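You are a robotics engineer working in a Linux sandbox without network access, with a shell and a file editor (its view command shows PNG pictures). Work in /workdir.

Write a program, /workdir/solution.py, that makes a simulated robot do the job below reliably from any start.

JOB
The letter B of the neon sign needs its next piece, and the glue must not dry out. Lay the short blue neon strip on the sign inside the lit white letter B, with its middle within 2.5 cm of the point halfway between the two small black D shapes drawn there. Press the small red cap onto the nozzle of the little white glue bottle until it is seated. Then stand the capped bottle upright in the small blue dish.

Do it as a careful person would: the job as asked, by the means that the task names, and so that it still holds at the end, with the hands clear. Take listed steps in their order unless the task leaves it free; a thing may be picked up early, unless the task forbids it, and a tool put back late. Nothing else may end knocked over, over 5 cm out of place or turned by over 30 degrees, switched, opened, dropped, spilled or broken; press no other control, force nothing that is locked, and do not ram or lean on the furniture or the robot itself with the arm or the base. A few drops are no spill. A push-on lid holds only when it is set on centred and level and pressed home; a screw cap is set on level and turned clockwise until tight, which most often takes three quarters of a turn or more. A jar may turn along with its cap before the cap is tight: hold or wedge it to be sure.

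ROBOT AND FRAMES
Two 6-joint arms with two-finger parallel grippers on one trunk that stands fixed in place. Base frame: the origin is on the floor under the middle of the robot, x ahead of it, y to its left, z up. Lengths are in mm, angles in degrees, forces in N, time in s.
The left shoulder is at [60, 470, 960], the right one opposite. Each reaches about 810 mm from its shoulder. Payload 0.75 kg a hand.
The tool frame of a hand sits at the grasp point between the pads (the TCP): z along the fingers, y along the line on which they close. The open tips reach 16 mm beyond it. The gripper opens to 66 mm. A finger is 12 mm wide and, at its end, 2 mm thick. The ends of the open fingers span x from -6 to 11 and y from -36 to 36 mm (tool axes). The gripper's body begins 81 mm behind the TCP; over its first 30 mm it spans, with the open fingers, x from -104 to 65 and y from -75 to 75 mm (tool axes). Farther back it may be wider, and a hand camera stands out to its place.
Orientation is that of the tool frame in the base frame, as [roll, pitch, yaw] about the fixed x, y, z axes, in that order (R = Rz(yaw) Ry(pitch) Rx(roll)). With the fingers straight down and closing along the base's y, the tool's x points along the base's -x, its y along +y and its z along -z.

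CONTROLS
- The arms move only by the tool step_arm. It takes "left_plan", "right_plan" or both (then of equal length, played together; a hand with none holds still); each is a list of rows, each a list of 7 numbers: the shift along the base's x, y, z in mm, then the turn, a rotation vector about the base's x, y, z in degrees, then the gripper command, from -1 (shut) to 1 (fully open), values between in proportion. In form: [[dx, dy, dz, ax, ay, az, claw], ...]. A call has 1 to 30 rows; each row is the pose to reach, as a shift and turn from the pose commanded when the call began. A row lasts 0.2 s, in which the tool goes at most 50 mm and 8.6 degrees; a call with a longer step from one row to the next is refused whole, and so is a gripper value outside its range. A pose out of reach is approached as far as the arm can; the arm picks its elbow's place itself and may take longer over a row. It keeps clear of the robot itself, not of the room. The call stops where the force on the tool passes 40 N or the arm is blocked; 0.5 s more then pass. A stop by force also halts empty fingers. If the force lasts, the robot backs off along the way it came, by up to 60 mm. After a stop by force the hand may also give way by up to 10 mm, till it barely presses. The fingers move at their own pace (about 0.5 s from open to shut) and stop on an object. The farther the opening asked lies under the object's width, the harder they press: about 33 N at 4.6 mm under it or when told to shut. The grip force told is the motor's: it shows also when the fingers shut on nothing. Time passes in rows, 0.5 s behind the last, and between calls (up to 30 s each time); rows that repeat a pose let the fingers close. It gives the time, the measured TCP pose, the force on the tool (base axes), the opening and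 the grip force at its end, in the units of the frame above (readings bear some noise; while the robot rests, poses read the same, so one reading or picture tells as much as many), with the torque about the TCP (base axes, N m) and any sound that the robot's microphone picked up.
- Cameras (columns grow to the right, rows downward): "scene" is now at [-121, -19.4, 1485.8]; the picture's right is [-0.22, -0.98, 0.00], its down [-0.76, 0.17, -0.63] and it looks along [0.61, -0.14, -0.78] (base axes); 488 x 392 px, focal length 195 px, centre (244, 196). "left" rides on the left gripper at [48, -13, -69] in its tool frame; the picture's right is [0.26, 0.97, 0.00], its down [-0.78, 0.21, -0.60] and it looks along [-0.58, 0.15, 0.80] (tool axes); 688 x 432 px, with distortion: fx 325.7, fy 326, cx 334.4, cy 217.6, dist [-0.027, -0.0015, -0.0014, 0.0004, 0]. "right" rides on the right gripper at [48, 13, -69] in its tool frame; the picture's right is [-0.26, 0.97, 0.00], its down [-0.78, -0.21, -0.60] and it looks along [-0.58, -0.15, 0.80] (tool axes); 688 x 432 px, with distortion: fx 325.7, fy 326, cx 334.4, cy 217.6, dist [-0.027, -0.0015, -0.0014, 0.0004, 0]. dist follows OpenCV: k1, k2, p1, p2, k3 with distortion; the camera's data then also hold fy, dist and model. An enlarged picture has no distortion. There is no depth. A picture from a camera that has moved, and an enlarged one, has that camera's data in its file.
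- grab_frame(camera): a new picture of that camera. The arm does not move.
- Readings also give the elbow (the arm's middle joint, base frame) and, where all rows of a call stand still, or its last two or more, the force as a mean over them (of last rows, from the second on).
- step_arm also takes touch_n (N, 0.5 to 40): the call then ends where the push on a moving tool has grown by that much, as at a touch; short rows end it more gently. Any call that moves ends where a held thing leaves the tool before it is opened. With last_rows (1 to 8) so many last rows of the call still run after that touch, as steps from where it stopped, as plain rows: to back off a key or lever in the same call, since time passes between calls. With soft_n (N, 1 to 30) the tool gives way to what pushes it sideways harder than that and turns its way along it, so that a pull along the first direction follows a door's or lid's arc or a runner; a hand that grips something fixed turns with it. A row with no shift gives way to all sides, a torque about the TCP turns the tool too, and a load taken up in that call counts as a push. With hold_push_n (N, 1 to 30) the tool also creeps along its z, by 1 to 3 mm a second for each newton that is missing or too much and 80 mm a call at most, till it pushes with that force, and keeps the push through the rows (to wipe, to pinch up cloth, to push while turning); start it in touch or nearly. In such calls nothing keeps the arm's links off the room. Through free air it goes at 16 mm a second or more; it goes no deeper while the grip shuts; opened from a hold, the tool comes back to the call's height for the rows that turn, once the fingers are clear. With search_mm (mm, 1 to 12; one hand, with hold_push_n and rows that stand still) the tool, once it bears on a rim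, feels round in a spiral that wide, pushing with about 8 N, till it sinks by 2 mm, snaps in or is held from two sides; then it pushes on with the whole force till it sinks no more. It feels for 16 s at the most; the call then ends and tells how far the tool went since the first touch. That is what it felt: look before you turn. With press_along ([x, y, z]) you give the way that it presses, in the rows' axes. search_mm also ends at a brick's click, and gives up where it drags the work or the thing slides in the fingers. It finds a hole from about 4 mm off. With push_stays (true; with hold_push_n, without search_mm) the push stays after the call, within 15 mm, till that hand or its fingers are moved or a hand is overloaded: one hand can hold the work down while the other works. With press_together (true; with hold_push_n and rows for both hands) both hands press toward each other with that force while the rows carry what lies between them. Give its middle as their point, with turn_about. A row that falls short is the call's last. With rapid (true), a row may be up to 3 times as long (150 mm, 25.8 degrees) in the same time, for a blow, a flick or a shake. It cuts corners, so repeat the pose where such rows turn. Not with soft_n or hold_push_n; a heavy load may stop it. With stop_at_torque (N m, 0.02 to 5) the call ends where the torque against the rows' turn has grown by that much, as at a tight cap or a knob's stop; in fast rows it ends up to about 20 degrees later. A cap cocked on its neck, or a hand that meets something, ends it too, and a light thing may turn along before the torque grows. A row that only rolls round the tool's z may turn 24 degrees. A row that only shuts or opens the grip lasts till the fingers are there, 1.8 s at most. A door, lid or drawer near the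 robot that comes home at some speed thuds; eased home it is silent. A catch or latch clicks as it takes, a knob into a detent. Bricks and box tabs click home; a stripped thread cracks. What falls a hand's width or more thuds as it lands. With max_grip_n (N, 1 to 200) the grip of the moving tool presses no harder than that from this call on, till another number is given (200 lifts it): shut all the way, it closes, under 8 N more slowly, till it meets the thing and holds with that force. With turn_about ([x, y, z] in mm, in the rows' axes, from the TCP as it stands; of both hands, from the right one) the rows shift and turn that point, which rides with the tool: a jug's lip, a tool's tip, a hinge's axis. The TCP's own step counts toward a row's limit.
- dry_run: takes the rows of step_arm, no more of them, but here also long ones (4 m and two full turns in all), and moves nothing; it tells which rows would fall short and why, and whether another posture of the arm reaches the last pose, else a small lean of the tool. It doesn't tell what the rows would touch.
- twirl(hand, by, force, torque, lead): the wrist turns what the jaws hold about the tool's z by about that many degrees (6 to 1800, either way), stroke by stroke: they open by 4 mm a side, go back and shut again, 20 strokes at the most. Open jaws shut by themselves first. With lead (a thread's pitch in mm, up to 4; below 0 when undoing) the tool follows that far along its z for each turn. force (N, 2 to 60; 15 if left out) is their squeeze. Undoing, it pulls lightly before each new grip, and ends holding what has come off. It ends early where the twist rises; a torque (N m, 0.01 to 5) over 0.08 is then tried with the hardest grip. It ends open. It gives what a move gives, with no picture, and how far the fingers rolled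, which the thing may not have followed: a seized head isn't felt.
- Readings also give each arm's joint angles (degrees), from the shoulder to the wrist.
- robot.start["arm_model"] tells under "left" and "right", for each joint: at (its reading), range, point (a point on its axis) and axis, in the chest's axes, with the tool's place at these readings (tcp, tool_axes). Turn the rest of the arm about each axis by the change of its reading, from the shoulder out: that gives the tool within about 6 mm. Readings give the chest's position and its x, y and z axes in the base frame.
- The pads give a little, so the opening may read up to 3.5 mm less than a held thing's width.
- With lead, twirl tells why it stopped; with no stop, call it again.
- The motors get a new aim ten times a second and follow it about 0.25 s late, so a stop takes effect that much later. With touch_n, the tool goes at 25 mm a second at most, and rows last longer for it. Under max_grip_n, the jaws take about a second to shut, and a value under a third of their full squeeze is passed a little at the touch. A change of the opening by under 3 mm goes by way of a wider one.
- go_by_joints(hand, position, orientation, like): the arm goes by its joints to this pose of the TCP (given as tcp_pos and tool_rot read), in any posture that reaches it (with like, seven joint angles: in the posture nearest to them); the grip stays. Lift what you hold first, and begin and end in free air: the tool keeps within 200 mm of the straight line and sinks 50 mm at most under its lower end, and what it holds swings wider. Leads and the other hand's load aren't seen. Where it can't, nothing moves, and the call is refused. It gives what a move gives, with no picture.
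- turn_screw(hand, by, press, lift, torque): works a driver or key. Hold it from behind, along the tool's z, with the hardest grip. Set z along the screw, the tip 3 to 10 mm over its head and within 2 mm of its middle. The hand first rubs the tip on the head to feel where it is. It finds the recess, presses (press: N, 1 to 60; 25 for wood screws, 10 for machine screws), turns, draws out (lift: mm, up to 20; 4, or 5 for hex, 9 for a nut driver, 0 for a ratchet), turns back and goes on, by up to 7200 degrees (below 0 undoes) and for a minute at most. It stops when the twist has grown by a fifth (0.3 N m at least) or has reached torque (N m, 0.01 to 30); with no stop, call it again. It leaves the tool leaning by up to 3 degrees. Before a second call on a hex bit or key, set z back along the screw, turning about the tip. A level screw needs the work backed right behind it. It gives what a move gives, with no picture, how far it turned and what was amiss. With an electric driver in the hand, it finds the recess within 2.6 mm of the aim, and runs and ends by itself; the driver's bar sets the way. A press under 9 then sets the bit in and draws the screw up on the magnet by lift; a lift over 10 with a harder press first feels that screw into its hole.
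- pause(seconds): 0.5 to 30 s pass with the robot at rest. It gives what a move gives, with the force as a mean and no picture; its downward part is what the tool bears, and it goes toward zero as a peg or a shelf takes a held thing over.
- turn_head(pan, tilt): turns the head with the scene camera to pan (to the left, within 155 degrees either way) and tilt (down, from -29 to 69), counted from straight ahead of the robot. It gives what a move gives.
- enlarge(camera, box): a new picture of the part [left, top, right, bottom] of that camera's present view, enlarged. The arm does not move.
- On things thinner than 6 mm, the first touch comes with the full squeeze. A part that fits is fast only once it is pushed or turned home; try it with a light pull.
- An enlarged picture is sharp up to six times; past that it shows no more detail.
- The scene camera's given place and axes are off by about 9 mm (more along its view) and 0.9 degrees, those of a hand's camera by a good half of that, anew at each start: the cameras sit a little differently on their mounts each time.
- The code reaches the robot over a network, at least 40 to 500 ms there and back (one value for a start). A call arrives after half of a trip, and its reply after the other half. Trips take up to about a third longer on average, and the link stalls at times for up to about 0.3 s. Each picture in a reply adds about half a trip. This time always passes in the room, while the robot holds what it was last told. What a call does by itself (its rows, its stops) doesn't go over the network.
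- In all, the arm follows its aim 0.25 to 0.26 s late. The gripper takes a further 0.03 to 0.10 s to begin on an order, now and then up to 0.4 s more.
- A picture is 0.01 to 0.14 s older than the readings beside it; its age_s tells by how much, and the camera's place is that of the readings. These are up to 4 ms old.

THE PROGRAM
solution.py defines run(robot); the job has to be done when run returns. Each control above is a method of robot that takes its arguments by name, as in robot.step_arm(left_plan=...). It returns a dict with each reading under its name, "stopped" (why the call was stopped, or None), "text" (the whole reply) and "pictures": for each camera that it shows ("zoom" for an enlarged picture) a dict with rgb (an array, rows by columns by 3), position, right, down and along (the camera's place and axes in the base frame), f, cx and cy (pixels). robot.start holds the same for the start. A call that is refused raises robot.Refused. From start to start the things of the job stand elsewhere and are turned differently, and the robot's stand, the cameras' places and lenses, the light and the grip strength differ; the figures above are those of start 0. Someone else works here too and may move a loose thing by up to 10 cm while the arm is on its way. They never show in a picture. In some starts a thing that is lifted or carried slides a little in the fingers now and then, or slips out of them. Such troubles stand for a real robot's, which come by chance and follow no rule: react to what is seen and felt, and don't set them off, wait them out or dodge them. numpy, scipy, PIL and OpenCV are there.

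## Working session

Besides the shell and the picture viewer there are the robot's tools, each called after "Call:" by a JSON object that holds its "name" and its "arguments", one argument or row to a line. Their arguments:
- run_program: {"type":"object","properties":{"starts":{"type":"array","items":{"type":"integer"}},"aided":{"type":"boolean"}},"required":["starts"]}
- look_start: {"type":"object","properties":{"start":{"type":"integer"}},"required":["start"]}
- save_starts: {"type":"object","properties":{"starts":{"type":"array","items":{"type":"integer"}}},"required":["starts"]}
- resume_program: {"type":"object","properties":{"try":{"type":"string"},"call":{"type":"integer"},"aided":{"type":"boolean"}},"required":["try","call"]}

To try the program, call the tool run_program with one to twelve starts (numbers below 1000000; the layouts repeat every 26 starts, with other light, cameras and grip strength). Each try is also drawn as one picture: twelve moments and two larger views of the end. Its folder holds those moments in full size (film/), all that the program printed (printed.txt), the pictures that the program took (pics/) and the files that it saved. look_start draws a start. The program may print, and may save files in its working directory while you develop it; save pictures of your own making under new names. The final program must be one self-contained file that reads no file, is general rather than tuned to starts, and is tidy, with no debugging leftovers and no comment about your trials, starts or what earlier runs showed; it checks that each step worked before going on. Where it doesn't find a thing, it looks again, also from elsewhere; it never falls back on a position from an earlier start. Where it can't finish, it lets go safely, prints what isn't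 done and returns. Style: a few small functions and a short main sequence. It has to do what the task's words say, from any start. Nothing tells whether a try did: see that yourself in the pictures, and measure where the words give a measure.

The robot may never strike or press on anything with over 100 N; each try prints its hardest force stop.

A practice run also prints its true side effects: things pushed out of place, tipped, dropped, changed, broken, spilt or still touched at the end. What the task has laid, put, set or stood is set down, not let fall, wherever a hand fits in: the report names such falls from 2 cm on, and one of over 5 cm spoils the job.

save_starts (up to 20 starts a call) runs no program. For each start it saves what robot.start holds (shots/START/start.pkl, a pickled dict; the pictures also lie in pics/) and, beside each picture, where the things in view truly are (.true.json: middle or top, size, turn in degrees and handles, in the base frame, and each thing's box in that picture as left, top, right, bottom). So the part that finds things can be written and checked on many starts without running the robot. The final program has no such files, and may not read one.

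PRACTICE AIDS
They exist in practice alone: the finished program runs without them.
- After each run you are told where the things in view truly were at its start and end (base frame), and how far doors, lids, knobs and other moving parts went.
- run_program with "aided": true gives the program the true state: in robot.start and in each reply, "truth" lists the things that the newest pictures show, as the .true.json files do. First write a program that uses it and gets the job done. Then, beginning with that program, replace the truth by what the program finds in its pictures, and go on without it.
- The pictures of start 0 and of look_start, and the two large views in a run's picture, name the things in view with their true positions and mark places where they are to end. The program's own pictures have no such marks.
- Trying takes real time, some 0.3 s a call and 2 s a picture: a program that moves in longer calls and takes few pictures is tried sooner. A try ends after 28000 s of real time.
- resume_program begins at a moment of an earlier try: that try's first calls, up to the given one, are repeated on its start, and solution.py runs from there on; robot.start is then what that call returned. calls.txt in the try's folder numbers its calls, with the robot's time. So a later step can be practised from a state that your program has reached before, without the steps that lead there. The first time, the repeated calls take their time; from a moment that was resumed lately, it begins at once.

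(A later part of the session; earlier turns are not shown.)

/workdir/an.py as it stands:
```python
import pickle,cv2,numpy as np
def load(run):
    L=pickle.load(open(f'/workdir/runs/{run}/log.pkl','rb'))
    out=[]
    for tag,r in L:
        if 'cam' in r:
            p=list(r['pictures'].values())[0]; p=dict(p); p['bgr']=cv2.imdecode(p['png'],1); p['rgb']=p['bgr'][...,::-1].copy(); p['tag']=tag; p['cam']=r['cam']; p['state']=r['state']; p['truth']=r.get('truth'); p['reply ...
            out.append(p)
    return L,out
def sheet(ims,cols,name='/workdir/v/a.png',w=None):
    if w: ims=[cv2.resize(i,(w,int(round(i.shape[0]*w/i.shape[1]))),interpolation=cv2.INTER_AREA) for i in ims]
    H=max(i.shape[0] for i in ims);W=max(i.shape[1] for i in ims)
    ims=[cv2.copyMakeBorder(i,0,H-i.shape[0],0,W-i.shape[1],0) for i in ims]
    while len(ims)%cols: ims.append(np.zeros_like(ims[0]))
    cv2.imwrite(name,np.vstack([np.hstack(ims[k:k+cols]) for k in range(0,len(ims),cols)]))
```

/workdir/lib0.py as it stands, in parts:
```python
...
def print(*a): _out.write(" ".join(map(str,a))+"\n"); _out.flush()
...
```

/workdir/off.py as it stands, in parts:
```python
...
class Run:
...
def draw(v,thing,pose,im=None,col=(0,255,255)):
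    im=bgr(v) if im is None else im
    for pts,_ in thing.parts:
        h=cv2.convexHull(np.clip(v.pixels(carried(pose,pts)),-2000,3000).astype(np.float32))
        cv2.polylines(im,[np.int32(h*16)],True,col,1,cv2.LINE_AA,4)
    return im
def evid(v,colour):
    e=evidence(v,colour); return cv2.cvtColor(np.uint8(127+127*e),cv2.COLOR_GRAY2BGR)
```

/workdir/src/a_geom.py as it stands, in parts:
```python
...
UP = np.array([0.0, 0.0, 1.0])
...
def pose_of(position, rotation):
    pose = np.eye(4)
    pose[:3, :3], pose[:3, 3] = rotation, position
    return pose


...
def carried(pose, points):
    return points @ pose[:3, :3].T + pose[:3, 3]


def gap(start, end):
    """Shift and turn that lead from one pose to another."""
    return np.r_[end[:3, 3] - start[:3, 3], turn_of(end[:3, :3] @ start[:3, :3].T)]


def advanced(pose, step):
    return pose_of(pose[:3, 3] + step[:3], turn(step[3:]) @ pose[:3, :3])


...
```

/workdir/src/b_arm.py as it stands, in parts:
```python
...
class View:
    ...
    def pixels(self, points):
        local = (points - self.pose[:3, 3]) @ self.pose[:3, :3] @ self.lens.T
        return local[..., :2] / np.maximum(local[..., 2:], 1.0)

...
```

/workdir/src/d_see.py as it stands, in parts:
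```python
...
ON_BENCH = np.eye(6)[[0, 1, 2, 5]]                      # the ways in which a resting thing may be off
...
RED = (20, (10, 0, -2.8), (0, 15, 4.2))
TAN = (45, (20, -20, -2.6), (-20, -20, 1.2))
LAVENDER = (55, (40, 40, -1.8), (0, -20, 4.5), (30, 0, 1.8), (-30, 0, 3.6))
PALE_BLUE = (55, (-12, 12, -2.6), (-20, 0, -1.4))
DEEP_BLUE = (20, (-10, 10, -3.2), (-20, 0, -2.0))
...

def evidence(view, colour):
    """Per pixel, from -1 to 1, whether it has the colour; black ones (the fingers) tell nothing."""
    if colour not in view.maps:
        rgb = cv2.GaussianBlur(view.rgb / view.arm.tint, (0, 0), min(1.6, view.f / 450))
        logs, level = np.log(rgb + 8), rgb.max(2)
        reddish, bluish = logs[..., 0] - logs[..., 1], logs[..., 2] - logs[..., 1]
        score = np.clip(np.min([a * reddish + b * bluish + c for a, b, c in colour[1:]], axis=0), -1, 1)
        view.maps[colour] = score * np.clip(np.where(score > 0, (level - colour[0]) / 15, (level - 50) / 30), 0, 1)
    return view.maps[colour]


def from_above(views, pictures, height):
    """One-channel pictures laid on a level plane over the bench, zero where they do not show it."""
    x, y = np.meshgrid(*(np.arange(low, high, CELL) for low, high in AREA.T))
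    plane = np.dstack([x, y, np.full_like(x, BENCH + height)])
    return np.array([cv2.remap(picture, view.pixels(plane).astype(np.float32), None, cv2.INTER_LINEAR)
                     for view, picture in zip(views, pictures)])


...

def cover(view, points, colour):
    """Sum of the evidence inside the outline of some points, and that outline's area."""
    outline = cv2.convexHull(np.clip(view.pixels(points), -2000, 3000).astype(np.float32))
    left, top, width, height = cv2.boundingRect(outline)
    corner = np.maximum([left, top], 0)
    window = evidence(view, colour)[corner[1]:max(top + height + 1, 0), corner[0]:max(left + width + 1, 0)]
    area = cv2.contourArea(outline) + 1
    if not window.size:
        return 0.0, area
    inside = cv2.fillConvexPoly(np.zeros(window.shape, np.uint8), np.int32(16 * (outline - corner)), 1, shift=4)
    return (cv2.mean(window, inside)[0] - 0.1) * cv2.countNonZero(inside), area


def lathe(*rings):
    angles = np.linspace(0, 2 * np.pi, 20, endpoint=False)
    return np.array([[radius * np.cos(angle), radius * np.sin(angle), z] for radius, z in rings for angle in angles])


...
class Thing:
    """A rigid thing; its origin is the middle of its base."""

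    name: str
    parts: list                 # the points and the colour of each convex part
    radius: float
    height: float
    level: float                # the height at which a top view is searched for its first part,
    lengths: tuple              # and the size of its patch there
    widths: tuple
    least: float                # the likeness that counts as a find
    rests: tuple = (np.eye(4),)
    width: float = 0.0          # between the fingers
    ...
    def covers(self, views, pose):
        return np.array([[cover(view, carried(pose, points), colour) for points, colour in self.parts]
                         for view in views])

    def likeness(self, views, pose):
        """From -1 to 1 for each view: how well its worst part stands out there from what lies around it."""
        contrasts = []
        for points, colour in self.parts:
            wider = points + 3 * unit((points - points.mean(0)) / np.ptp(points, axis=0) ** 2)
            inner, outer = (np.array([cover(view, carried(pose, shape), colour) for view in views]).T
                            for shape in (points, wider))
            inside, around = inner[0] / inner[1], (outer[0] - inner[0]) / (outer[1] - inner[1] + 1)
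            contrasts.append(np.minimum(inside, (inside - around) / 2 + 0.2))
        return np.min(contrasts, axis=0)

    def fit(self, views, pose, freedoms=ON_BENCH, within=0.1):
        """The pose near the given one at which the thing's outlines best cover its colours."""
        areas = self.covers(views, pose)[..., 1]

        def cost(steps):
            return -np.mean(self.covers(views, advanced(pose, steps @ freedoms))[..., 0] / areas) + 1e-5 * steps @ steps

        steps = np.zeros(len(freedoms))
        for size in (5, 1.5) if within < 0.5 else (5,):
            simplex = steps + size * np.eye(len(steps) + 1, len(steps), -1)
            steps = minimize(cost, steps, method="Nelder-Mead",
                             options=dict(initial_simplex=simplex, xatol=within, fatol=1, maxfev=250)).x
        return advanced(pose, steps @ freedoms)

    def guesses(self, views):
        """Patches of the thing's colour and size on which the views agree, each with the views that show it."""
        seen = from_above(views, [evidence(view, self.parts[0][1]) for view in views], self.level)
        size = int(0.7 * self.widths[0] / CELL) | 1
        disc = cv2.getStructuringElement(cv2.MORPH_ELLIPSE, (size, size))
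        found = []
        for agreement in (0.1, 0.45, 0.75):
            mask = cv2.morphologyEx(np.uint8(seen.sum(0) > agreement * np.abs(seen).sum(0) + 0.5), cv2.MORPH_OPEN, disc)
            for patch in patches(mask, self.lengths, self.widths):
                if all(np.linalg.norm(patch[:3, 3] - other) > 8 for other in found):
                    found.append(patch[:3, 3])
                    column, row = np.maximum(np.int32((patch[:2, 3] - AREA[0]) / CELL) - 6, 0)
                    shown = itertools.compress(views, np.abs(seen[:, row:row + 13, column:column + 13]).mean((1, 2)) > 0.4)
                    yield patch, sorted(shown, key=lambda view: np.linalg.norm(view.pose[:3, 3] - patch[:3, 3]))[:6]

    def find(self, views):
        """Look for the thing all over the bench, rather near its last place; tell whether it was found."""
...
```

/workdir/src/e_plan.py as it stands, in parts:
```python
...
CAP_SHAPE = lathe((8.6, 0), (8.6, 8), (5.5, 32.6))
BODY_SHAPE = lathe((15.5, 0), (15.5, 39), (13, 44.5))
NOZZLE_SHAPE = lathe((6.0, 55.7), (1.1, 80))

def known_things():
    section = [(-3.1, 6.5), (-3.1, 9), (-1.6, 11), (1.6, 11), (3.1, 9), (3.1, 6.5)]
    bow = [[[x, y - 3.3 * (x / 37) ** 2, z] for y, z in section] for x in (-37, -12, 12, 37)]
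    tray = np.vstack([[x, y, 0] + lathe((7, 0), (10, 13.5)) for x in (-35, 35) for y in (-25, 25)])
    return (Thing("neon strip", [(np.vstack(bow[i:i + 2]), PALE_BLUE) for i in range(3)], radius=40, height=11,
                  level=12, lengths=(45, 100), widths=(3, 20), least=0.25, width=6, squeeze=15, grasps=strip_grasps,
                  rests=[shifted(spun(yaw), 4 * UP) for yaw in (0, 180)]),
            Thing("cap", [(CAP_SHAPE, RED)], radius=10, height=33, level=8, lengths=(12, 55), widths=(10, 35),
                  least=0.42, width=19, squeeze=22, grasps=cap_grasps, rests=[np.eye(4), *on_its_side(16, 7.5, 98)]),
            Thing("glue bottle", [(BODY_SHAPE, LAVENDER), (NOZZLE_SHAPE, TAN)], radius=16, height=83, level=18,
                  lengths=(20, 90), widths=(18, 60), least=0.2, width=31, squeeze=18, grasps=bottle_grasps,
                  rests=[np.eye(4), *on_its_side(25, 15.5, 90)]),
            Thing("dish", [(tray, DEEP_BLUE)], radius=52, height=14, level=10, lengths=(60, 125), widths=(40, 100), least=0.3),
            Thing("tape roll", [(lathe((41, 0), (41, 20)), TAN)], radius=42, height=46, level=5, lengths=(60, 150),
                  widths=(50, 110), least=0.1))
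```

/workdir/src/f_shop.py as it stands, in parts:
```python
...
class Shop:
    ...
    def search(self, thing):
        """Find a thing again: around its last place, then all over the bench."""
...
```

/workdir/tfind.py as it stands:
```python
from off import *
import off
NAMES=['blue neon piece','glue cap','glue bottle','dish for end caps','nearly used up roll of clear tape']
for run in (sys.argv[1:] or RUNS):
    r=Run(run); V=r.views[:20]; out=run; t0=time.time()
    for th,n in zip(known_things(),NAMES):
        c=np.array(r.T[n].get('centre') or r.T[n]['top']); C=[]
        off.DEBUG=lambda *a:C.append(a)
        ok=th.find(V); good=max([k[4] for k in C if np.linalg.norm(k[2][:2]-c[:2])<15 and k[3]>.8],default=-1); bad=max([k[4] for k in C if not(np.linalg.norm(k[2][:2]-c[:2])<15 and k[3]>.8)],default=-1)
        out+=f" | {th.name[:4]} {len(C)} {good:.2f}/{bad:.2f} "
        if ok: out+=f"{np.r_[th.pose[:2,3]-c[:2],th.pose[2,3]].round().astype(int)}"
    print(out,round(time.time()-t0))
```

View /workdir/v/a.png

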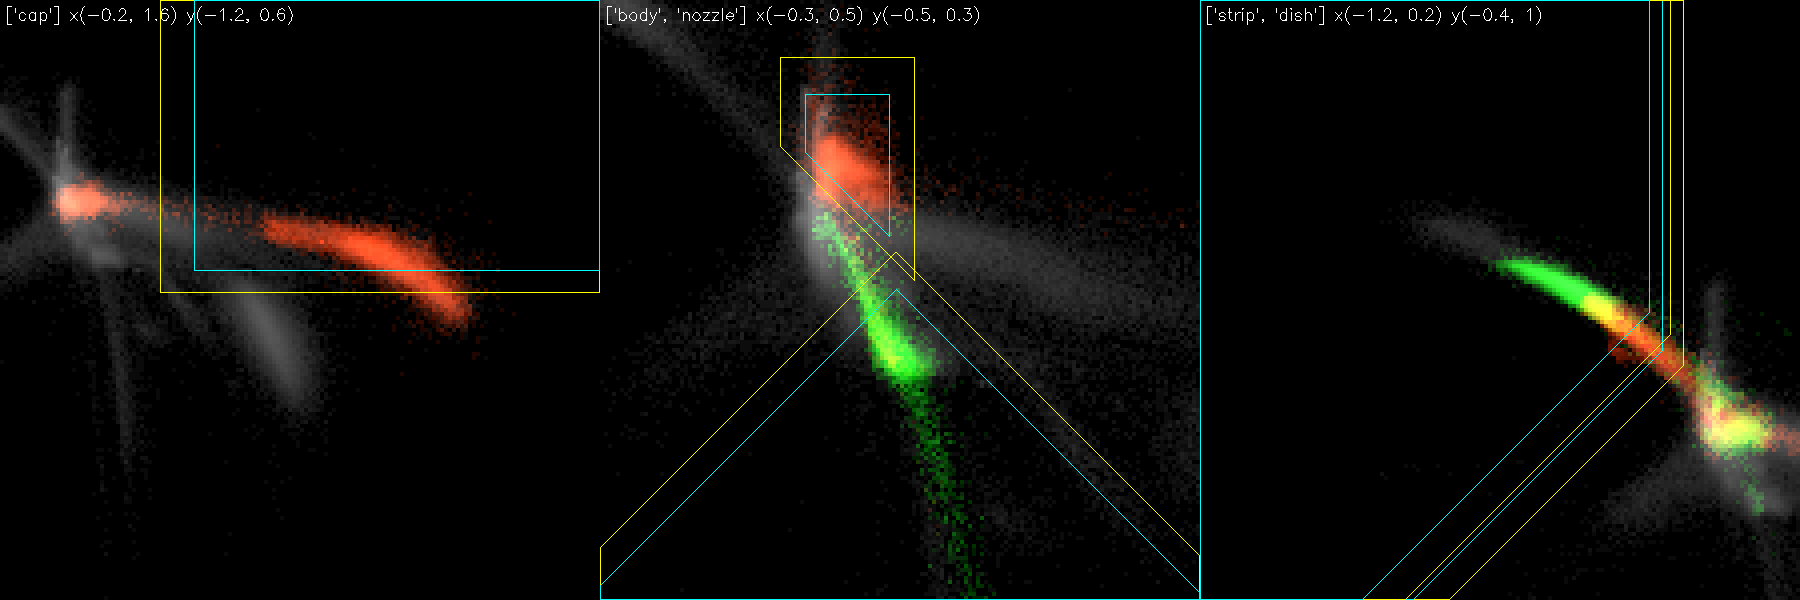

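```bash
cd /workdir && sed -i 's/^RED = .*/RED = (20, (10, 0, -2.8), (6, 12, -0.95))/' src/d_see.py && cat > t.py <<'E'
from off import *
import off
for run in ('014_start5','014_start2','012_start8'):
    r=Run(run); b=known_things()[2]
    for patch,near in b.guesses(r.views[:20]):
        p=b.fit(near,patch,within=.7); c=b.covers(near,p)
        print(run,p[:3,3],[v.arm.side[0]+str(v.n) for v in near],b.likeness(near,p)); print((c[...,0]/c[...,1]).T, c[:,1,1])
        if run=='014_start5' and abs(p[0,3]-415)<10:
            ims=[]
            for v in near:
                u=v.pixels(carried(p,UP*45)).astype(int); x0=np.clip(u[0]-40,0,688-80); y0=np.clip(u[1]-60,0,432-120)
                ims.append(cv2.resize(draw(v,b,p)[y0:y0+120,x0:x0+80],None,fx=4,fy=4))
            sheet(ims,6)
E
python3 t.py
```

```text
014_start5 [415.82 184.46 848.75] ['l10', 'l12', 'l8', 'r41', 'l4', 'r27'] [0.13 0.22 0.27 0.2  0.16 0.69]
[[0.13 0.22 0.43 0.72 0.57 0.71]
 [0.61 0.6  0.27 0.2  0.16 0.69]] [589.44 464.53 325.24 286.64 185.24 454.68]
014_start5 [ 672.9  -131.26  832.47] ['l16', 'l20', 'l18', 'l10', 'r27', 'l8'] [-1.06 -1.05 -0.12 -1.09 -0.32 -1.21]
[[-0.19 -0.28 -0.05 -0.34 -0.11 -0.28]
 [-1.06 -1.05 -0.12 -1.09 -0.32 -1.21]] [129.65 113.48 211.41 111.71  93.44  72.19]
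014_start5 [ 622.22 -401.59  863.83] ['r39', 'r25', 'l16', 'l20', 'l10', 'l22'] [-0.69 -0.13 -0.46 -0.64  0.   -0.8 ]
[[-0.26 -0.13 -0.44 -0.27  0.01  0.46]
 [-0.69 -0.12 -0.46 -0.64  0.   -0.8 ]] [114.28 123.08 187.96  71.06  98.45  66.71]
014_start5 [ 754.36 -374.69  847.23] ['r29', 'r37', 'r39', 'l20', 'r25', 'r27'] [-0.04  0.15 -0.67 -0.48 -0.66 -0.6 ]
[[-0.04  0.43  0.26  0.34  0.28  0.61]
 [ 0.    0.15 -0.67 -0.48 -0.66 -0.6 ]] [283.12 199.38  74.92  52.64  83.09  78.41]
014_start5 [ 630.86 -392.41  855.9 ] ['r39', 'l16', 'l20', 'l22', 'l8'] [-0.85 -0.7  -0.86 -0.94 -0.43]
[[-0.04 -0.23 -0.04  0.41  0.36]
 [-0.85 -0.7  -0.86 -0.94 -0.43]] [108.71 174.17  69.72  65.24  57.88]
014_start2 [369.67  55.51 849.77] ['l18', 'r41', 'l22', 'l6', 'r27', 'l8'] [0.48 0.24 0.35 0.36 0.27 0.54]
[[0.48 0.24 0.49 0.44 0.53 0.62]
 [0.5  0.51 0.35 0.36 0.27 0.54]] [519.99 619.02 302.87 257.17 408.41 262.02]
014_start2 [ 550.07 -202.43  816.13] ['r31', 'r33', 'r37', 'r39', 'r29', 'l16'] [-1.21 -1.22 -0.11 -1.3  -0.12 -1.18]
[[-0.58 -0.7  -0.11 -0.29 -0.1  -0.18]
 [-1.21 -1.22 -0.11 -1.3  -0.12 -1.18]] [363.87 236.61 359.85 163.72 207.03 233.44]
014_start2 [ 692.9  -227.88  801.85] ['r35', 'r33', 'r31', 'r39', 'l20', 'r27'] [-0.72 -0.51 -0.55 -0.66 -0.84 -0.66]
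[[-0.5  -0.33 -0.28 -0.38 -0.21 -0.23]
 [-0.72 -0.51 -0.55 -0.66 -0.84 -0.66]] [272.88 190.74 273.33 102.89  78.01  91.72]
014_start2 [ 507.83 -263.12  832.68] ['r31', 'r29', 'r39', 'l16', 'r25', 'l20'] [-1.19 -0.63 -1.25 -1.2  -1.27 -1.33]
[[-0.75 -0.59 -0.37 -0.21 -0.51 -0.38]
 [-1.19 -0.63 -1.25 -1.2  -1.27 -1.33]] [731.07 339.58 186.24 344.73 148.41 132.47]
014_start2 [ 642.86 -295.13  882.01] ['r39', 'r27', 'l10', 'l8'] [-0.56 -0.04  0.   -0.47]
[[ 0.42 -0.04  0.26  0.62]
 [-0.56  0.    0.   -0.47]] [149.27 148.14 120.34  69.94]
014_start2 [ 676.6  -326.58  869.99] ['r39', 'l10', 'l8'] [-0.57  0.   -0.45]
[[ 0.56  0.27  0.71]
 [-0.57  0.   -0.45]] [123.53 100.88  60.54]
014_start2 [ 562.83 -414.33  875.  ] ['r25', 'l16', 'l20', 'l10', 'l22', 'l8'] [-0.12  0.   -0.81  0.   -0.08 -0.55]
[[-0.12  0.11  0.56  0.01  0.51  0.22]
 [-0.12  0.   -0.81  0.   -0.08 -0.55]] [175.3  304.22  87.43 118.42  79.78  67.69]
012_start8 [438.7  172.65 848.56] ['l10', 'l12', 'l16', 'l8', 'l18', 'l22'] [0.39 0.24 0.07 0.37 0.47 0.43]
[[0.39 0.24 0.38 0.48 0.71 0.59]
 [0.61 0.63 0.07 0.37 0.47 0.43]] [ 543.67  353.16 1151.54  289.44  283.86  526.31]
012_start8 [ 741.68 -332.17  865.13] ['r35', 'r33', 'r39', 'l20', 'r25', 'r27'] [-0.09 -0.12 -0.59 -0.69 -0.77 -0.16]
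[[-0.09 -0.12  0.08  0.32 -0.03 -0.04]
 [ 0.    0.   -0.59 -0.69 -0.77 -0.16]] [380.12 292.2   90.92  63.12  94.64  92.37]
012_start8 [ 670.93 -168.08  835.93] ['r35', 'r33', 'r31', 'l14', 'l16', 'r39'] [-0.66 -0.74 -0.15 -0.34 -0.28 -0.76]
[[-0.66 -0.74 -0.15 -0.34 -0.28 -0.25]
 [-0.12 -0.4  -0.12 -0.11 -0.11 -0.76]] [275.1  206.9  238.13 157.36 134.26 123.75]
012_start8 [ 721.42 -379.63  860.31] ['r37', 'r39', 'l16', 'l20', 'r25', 'r27'] [ 0.   -0.48 -0.53 -0.44 -1.09  0.  ]
[[ 0.08 -0.04 -0.53  0.63  0.21  0.12]
 [ 0.   -0.48 -0.51 -0.44 -1.09  0.  ]] [231.39  88.76 122.16  60.01  96.13  94.32]
012_start8 [ 669.29 -389.91  862.76] ['r37', 'r39', 'l16', 'r25', 'l20', 'l14'] [ 0.   -0.71 -0.62 -1.27 -0.64 -0.12]
[[ 0.08 -0.21 -0.32  0.15  0.56  0.07]
 [ 0.   -0.71 -0.62 -1.27 -0.64 -0.12]] [323.79 101.54 155.52 108.69  66.8  146.51]
012_start8 [ 624.06 -368.4   867.2 ] ['r29', 'r37', 'r39', 'l16', 'r25', 'l20'] [-0.07  0.   -0.95 -0.8  -1.24 -0.91]
[[-0.07  0.    0.15 -0.1  -0.03  0.57]
 [ 0.    0.   -0.95 -0.8  -1.24 -0.91]] [468.46 426.67 119.95 198.05 122.9   79.47]
```

View /workdir/v/a.png

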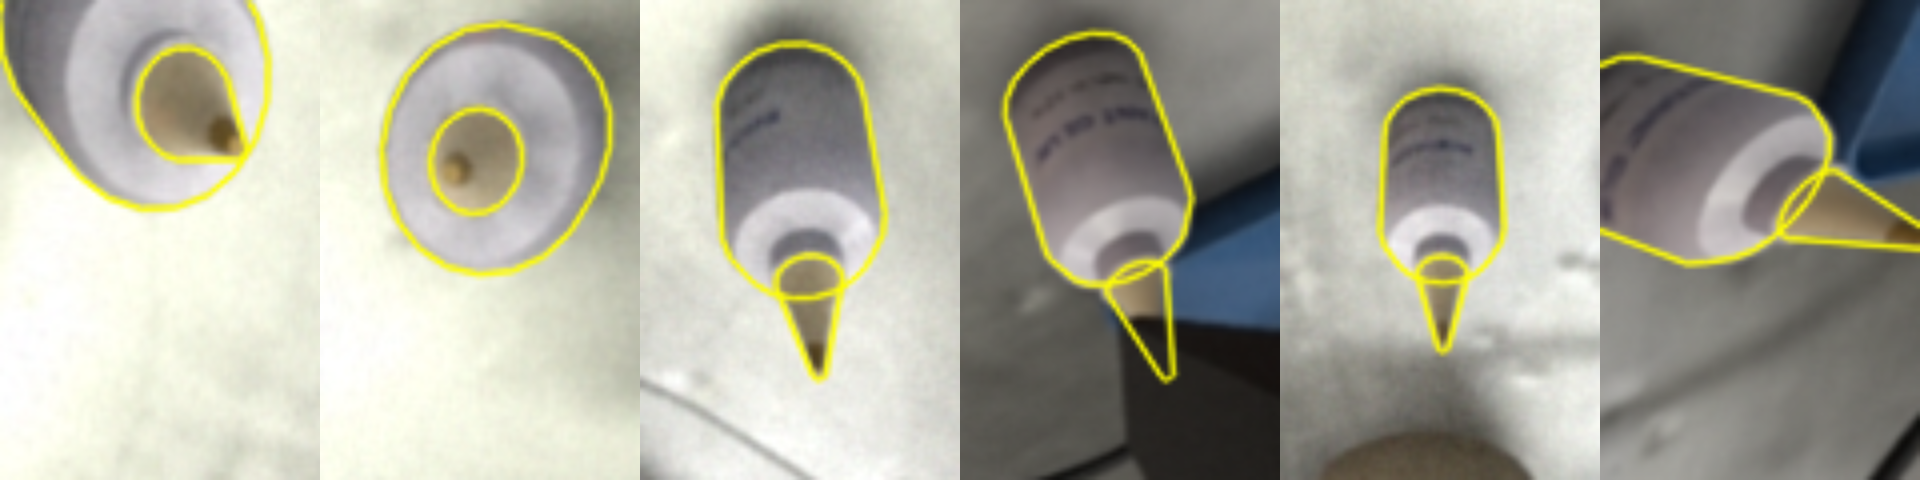

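```bash
cd /workdir && python3 - <<'E'
s=open('src/d_see.py').read()
old=s[s.index("def evidence("):s.index("def from_above(")]
new='''def evidence(view, colours):
    """Per pixel, from -1 to 1, whether it has one of the colours; black ones (the fingers) tell nothing."""
    if colours not in view.maps:
        rgb = cv2.GaussianBlur(view.rgb / view.arm.tint, (0, 0), min(1.6, view.f / 450))
        logs, level, scores = np.log(rgb + 8), rgb.max(2), []
        reddish, bluish = logs[..., 0] - logs[..., 1], logs[..., 2] - logs[..., 1]
        for dimmest, *planes in colours:
            score = np.clip(np.min([a * reddish + b * bluish + c for a, b, c in planes], axis=0), -1, 1)
            scores.append(score * np.clip(np.where(score > 0, (level - dimmest) / 15, (level - 50) / 30), 0, 1))
        view.maps[colours] = np.max(scores, axis=0)
    return view.maps[colours]


'''
s=s.replace(old,new)
old=s[s.index("def cover("):s.index("def lathe(")]
new='''def cover(view, points, colours):
    """Sum of the evidence inside the outline of some points, and its area, in which unseen parts count little."""
    outline = cv2.convexHull(np.clip(view.pixels(points), -2000, 3000).astype(np.float32))
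    left, top, width, height = cv2.boundingRect(outline)
    corner = np.maximum([left, top], 0)
    window = evidence(view, colours)[corner[1]:max(top + height + 1, 0), corner[0]:max(left + width + 1, 0)]
    area = cv2.contourArea(outline) / 4 + 1
    if not window.size:
        return 0.0, area
    inside = cv2.fillConvexPoly(np.zeros(window.shape, np.uint8), np.int32(16 * (outline - corner)), 1, shift=4)
    seen = cv2.countNonZero(inside)
    return (cv2.mean(window, inside)[0] - 0.1) * seen, area + 0.75 * seen


'''
s=s.replace(old,new)
s=s.replace("# the points and the colour of each convex part","# the points and the colours of each convex part")
s=s.replace("carried(pose, points), colour) for points, colour in self.parts]","carried(pose, points), colours) for points, colours in self.parts]")
s=s.replace("for points, colour in self.parts:","for points, colours in self.parts:").replace("carried(pose, shape), colour) for","carried(pose, shape), colours) for")
s=s.replace("evidence(view, self.parts[0][1]) for","evidence(view, self.parts[0][1][:1]) for")
s=s.replace("def fit(self, views, pose, freedoms=ON_BENCH, within=0.1):","def fit(self, views, pose, freedoms=ON_BENCH, within=0.1, doubt=1e-5):").replace("+ 1e-5 * steps @ steps","+ doubt * steps @ steps")
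open('src/d_see.py','w').write(s)
s=open('src/e_plan.py').read()
s=s.replace("PALE_BLUE) for","(PALE_BLUE,)) for").replace("[(CAP_SHAPE, RED)]","[(CAP_SHAPE, (RED,))]").replace("[(BODY_SHAPE, LAVENDER), (NOZZLE_SHAPE, TAN)]","bottle_parts(NOZZLE_SHAPE, TAN)").replace("(tray, DEEP_BLUE)","(tray, (DEEP_BLUE,))").replace("(41, 20)), TAN)","(41, 20)), (TAN,))")
s=s.replace('''def known_things():''','''def bottle_parts(top, colour):
    """The body, which the top may hide in part, and the top."""
    return [(BODY_SHAPE, (LAVENDER, colour)), (top, (colour,))]


def known_things():''')
open('src/e_plan.py','w').write(s)
s=open('off.py').read()
s=s.replace("e=evidence(v,colour)","e=evidence(v,(colour,))").replace("RUNS=[","RUNS=[f'014_start{i}' for i in range(6)]+[")
open('off.py','w').write(s)
s=open('tfind.py').read()
s=s.replace("ok=th.find(V)","th.least=0.01; ok=th.find(V)")
open('tfind.py','w').write(s)
E
time python3 tfind.py
```

```text
014_start0 | neon 2 0.55/-1.00 [  2  -7 855] | cap 18 0.65/0.14 [  0  -5 849] | glue 33 0.48/-0.09 [  1  -7 851] | dish 1 0.81/-1.00 [  3  -6 850] | tape 1 0.12/-1.00 [  4  -7 846] 6
014_start1 | neon 2 0.65/-1.00 [  4   0 853] | cap 15 0.65/-0.02 [  2  -2 848] | glue 27 0.56/-0.43 [  2  -1 849] | dish 1 0.80/-1.00 [  2  -1 848] | tape 1 0.46/-1.00 [  3  -1 846] 4
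014_start2 | neon 2 0.57/-1.00 [  2  -3 855] | cap 9 0.60/-0.14 [ -1  -2 850] | glue 21 0.43/-0.50 [  0  -3 850] | dish 1 0.84/-1.00 [  1  -4 850] | tape 1 0.10/-1.00 [  2  -4 845] 4
014_start3 | neon 2 0.63/-1.00 [  2   4 853] | cap 12 0.63/0.08 [  1   2 848] | glue 33 0.43/-0.19 [  1   2 848] | dish 1 0.73/-1.00 [  0   3 847] | tape 1 0.42/-1.00 [  1   4 845] 7
014_start4 | neon 2 0.33/-1.00 [  2  -1 854] | cap 15 0.70/0.05 [ -1  -1 849] | glue 21 0.39/-0.05 [  1  -1 849] | dish 1 0.82/-1.00 [  0  -1 850] | tape 1 0.26/-1.00 [  3  -1 845] 4
014_start5 | neon 2 0.63/-1.00 [ 11   1 853] | cap 12 0.65/-0.17 [  8   0 848] | glue 15 0.46/-0.58 [  8   1 849] | dish 2 0.72/-1.00 [  8   0 849] | tape 2 0.50/-1.00 [  9   1 846] 4
012_start1 | neon 2 0.67/-1.00 [  4   0 852] | cap 15 0.64/-0.04 [  3  -2 847] | glue 27 0.54/-0.32 [  2  -1 848] | dish 1 0.78/-1.00 [  2  -1 848] | tape 1 0.44/-1.00 [  3  -1 845] 4
012_start4 | neon 2 0.38/-1.00 [  1  -1 855] | cap 18 0.72/0.09 [ -1  -1 849] | glue 24 0.40/-0.08 [  0  -1 850] | dish 1 0.83/-1.00 [  0  -1 850] | tape 1 0.27/-1.00 [  1  -1 846] 4
012_start8 | neon 2 0.54/-1.00 [ 11  -2 854] | cap 9 0.66/0.10 [  6  -2 848] | glue 18 0.42/-0.50 [  6  -2 848] | dish 2 0.79/0.55 [  7  -3 848] | tape 2 0.48/-1.00 [  9  -2 845] 4
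012_start20 | neon 4 0.63/-1.00 [  5   4 858] | cap 21 0.67/0.30 [  4   1 850] | glue 12 0.45/-0.27 [  2   1 852] | dish 1 0.83/-1.00 [  2   2 852] | tape 1 0.39/-1.00 [  5   4 849] 3
012_start22 | neon 2 0.49/-1.00 [  2   2 852] | cap 9 0.66/0.25 [ -3  -1 847] | glue 9 0.48/-0.53 [ -3   0 848] | dish 1 0.80/-1.00 [ -3   1 847] | tape 1 0.29/-1.00 [  0   2 843] 3
012_start21 | neon 4 0.39/0.18 [  4  -7 854] | cap 6 0.59/0.10 [  0  -5 849] | glue 27 0.44/-0.23 [  2  -5 849] | dish 1 0.74/-1.00 [  3  -5 848] | tape 1 0.43/-1.00 [  3  -7 847] 4
012_start15 | neon 2 0.50/-1.00 [ -1  -5 853] | cap 9 0.68/-0.10 [ -4  -4 848] | glue 30 0.50/-0.33 [ -1  -3 847] | dish 1 0.80/-1.00 [ -2  -4 847] | tape 1 0.26/-1.00 [  0  -6 843] 4
012_start18 | neon 2 0.58/-1.00 [  6  -4 854] | cap 12 0.67/0.13 [  1  -5 848] | glue 12 0.47/-0.54 [  5  -4 847] | dish 1 0.88/-1.00 [  3  -3 850] | tape 1 0.28/-1.00 [  6  -4 844] 4
006_start0 | neon 2 0.48/-1.00 [  2  -7 857] | cap 24 0.67/0.07 [  0  -6 849] | glue 33 0.47/-0.20 [  1  -7 852] | dish 1 0.78/-1.00 [  3  -6 852] | tape 1 0.21/-1.00 [  2  -8 848] 6
006_start3 | neon 2 0.58/-1.00 [  3   4 853] | cap 9 0.66/0.10 [  1   2 848] | glue 30 0.38/-0.23 [  2   2 847] | dish 1 0.75/-1.00 [  1   2 847] | tape 1 0.45/-1.00 [  1   3 846] 4
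real	1m18.984s
user	1m19.395s
sys	0m1.997s
```

```bash
cd /workdir && cat > t.py <<'E'
from off import *
import off,re
ims=[]
for run in ['013_start0']+[f'014_start{i}' for i in range(5)]:
    r=Run(run); V={v.n:v for v in r.views}; txt=open(f'runs/{run}/out.txt').read()
    n=int(re.search(r'(\d+) +\d+s in hand cap',txt).group(1)); v=V[n]
    o=np.array(re.search(r'confirm glue bottle.*vs true \[([^\]]*)\]',txt).group(1).split(),float)
    cap=known_things()[1]; t=v.truth['glue cap']; c=np.array(t['centre'])+o
    P=pose_of(c-16.3*UP,np.eye(3)); ax=v.tool[:3,:3]
    sl=np.array([[*ax[:,0],0,0,0],[*ax[:,2],0,0,0],[0,0,0,*ax[:,1]*2]])
    out=f"{run} tilt {t['tilt']} inhand {carried(np.linalg.inv(v.tool),P[:3,3]).round(1)} L0 {cap.likeness([v],P)[0]:.2f}"
    im=draw(v,cap,P)
    for d in (1e-5,1e-3,3e-3):
        Q=cap.fit([v],P,sl,doubt=d); g=gap(np.linalg.inv(v.tool)@P,np.linalg.inv(v.tool)@Q)[[0,2,4]]
        out+=f" | {g.round(1)} {cap.likeness([v],Q)[0]:.2f}"
        if d==1e-3: draw(v,cap,Q,im,(0,255,0))
    for s in ([4,0,0],[-4,0,0],[0,4,0],[0,-4,0],[0,0,8]):
        P2=advanced(P,np.array(s)@sl); Q=cap.fit([v],P2,sl,doubt=1e-3)
        out+=f"\n      from {s} L {cap.likeness([v],P2)[0]:.2f} -> {gap(np.linalg.inv(v.tool)@P,np.linalg.inv(v.tool)@Q)[[0,2,4]].round(1)} {cap.likeness([v],Q)[0]:.2f}" if run in('014_start1','014_start4') else ''
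    print(out); ims.append(im)
sheet(ims,3,w=600)
E
python3 t.py
```

```text
013_start0 tilt 3 inhand [ 7.1  0.9 15.3] L0 0.68 | [-1.6  1.1 -5.8] 0.73 | [-1.2  1.  -3.6] 0.72 | [-0.6  0.4 -1. ] 0.70
014_start0 tilt 1 inhand [ 5.7 -0.2 16.8] L0 0.68 | [0.1 1.  3. ] 0.71 | [-0.1  1.1  1.6] 0.72 | [-0.   0.9  1.2] 0.71
014_start1 tilt 2 inhand [ 6.7  0.8 15.7] L0 0.71 | [-0.3  0.4 -4.9] 0.83 | [-0.2  0.6 -4.1] 0.82 | [-0.1  0.6 -3.4] 0.82
      from [4, 0, 0] L 0.60 -> [-0.1  0.4 -4.2] 0.82
      from [-4, 0, 0] L 0.45 -> [-0.4  0.7 -4.2] 0.83
      from [0, 4, 0] L 0.75 -> [-0.4  0.9 -3.8] 0.83
      from [0, -4, 0] L 0.49 -> [-0.1  0.2 -4.5] 0.82
      from [0, 0, 8] L 0.47 -> [-0.   0.9 -2.4] 0.81
014_start2 tilt 1 inhand [ 7.3 -0.7 17.1] L0 0.64 | [-0.1  1.7 -2.1] 0.71 | [ 0.1  1.5 -1.9] 0.71 | [ 0.3  1.2 -1.1] 0.70
014_start3 tilt 2 inhand [ 5.1  0.3 17.1] L0 0.68 | [ 0.9 -3.8 -9.5] 0.73 | [-0.1 -0.8 -5.2] 0.74 | [-0.2  0.1 -2.9] 0.73
014_start4 tilt 7 inhand [ 5.5  2.4 19.2] L0 0.59 | [0.4 2.3 4.7] 0.64 | [0.3 1.6 1.1] 0.63 | [0.2 1.3 0.6] 0.63
      from [4, 0, 0] L 0.47 -> [0.9 1.2 2.3] 0.62
      from [-4, 0, 0] L 0.47 -> [-0.6  2.1 -0.4] 0.65
      from [0, 4, 0] L 0.62 -> [-0.1  2.5  3.2] 0.65
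      from [0, -4, 0] L 0.43 -> [0.5 0.7 0.8] 0.61
      from [0, 0, 8] L 0.55 -> [ 2.1  0.7 15.7] 0.61
```

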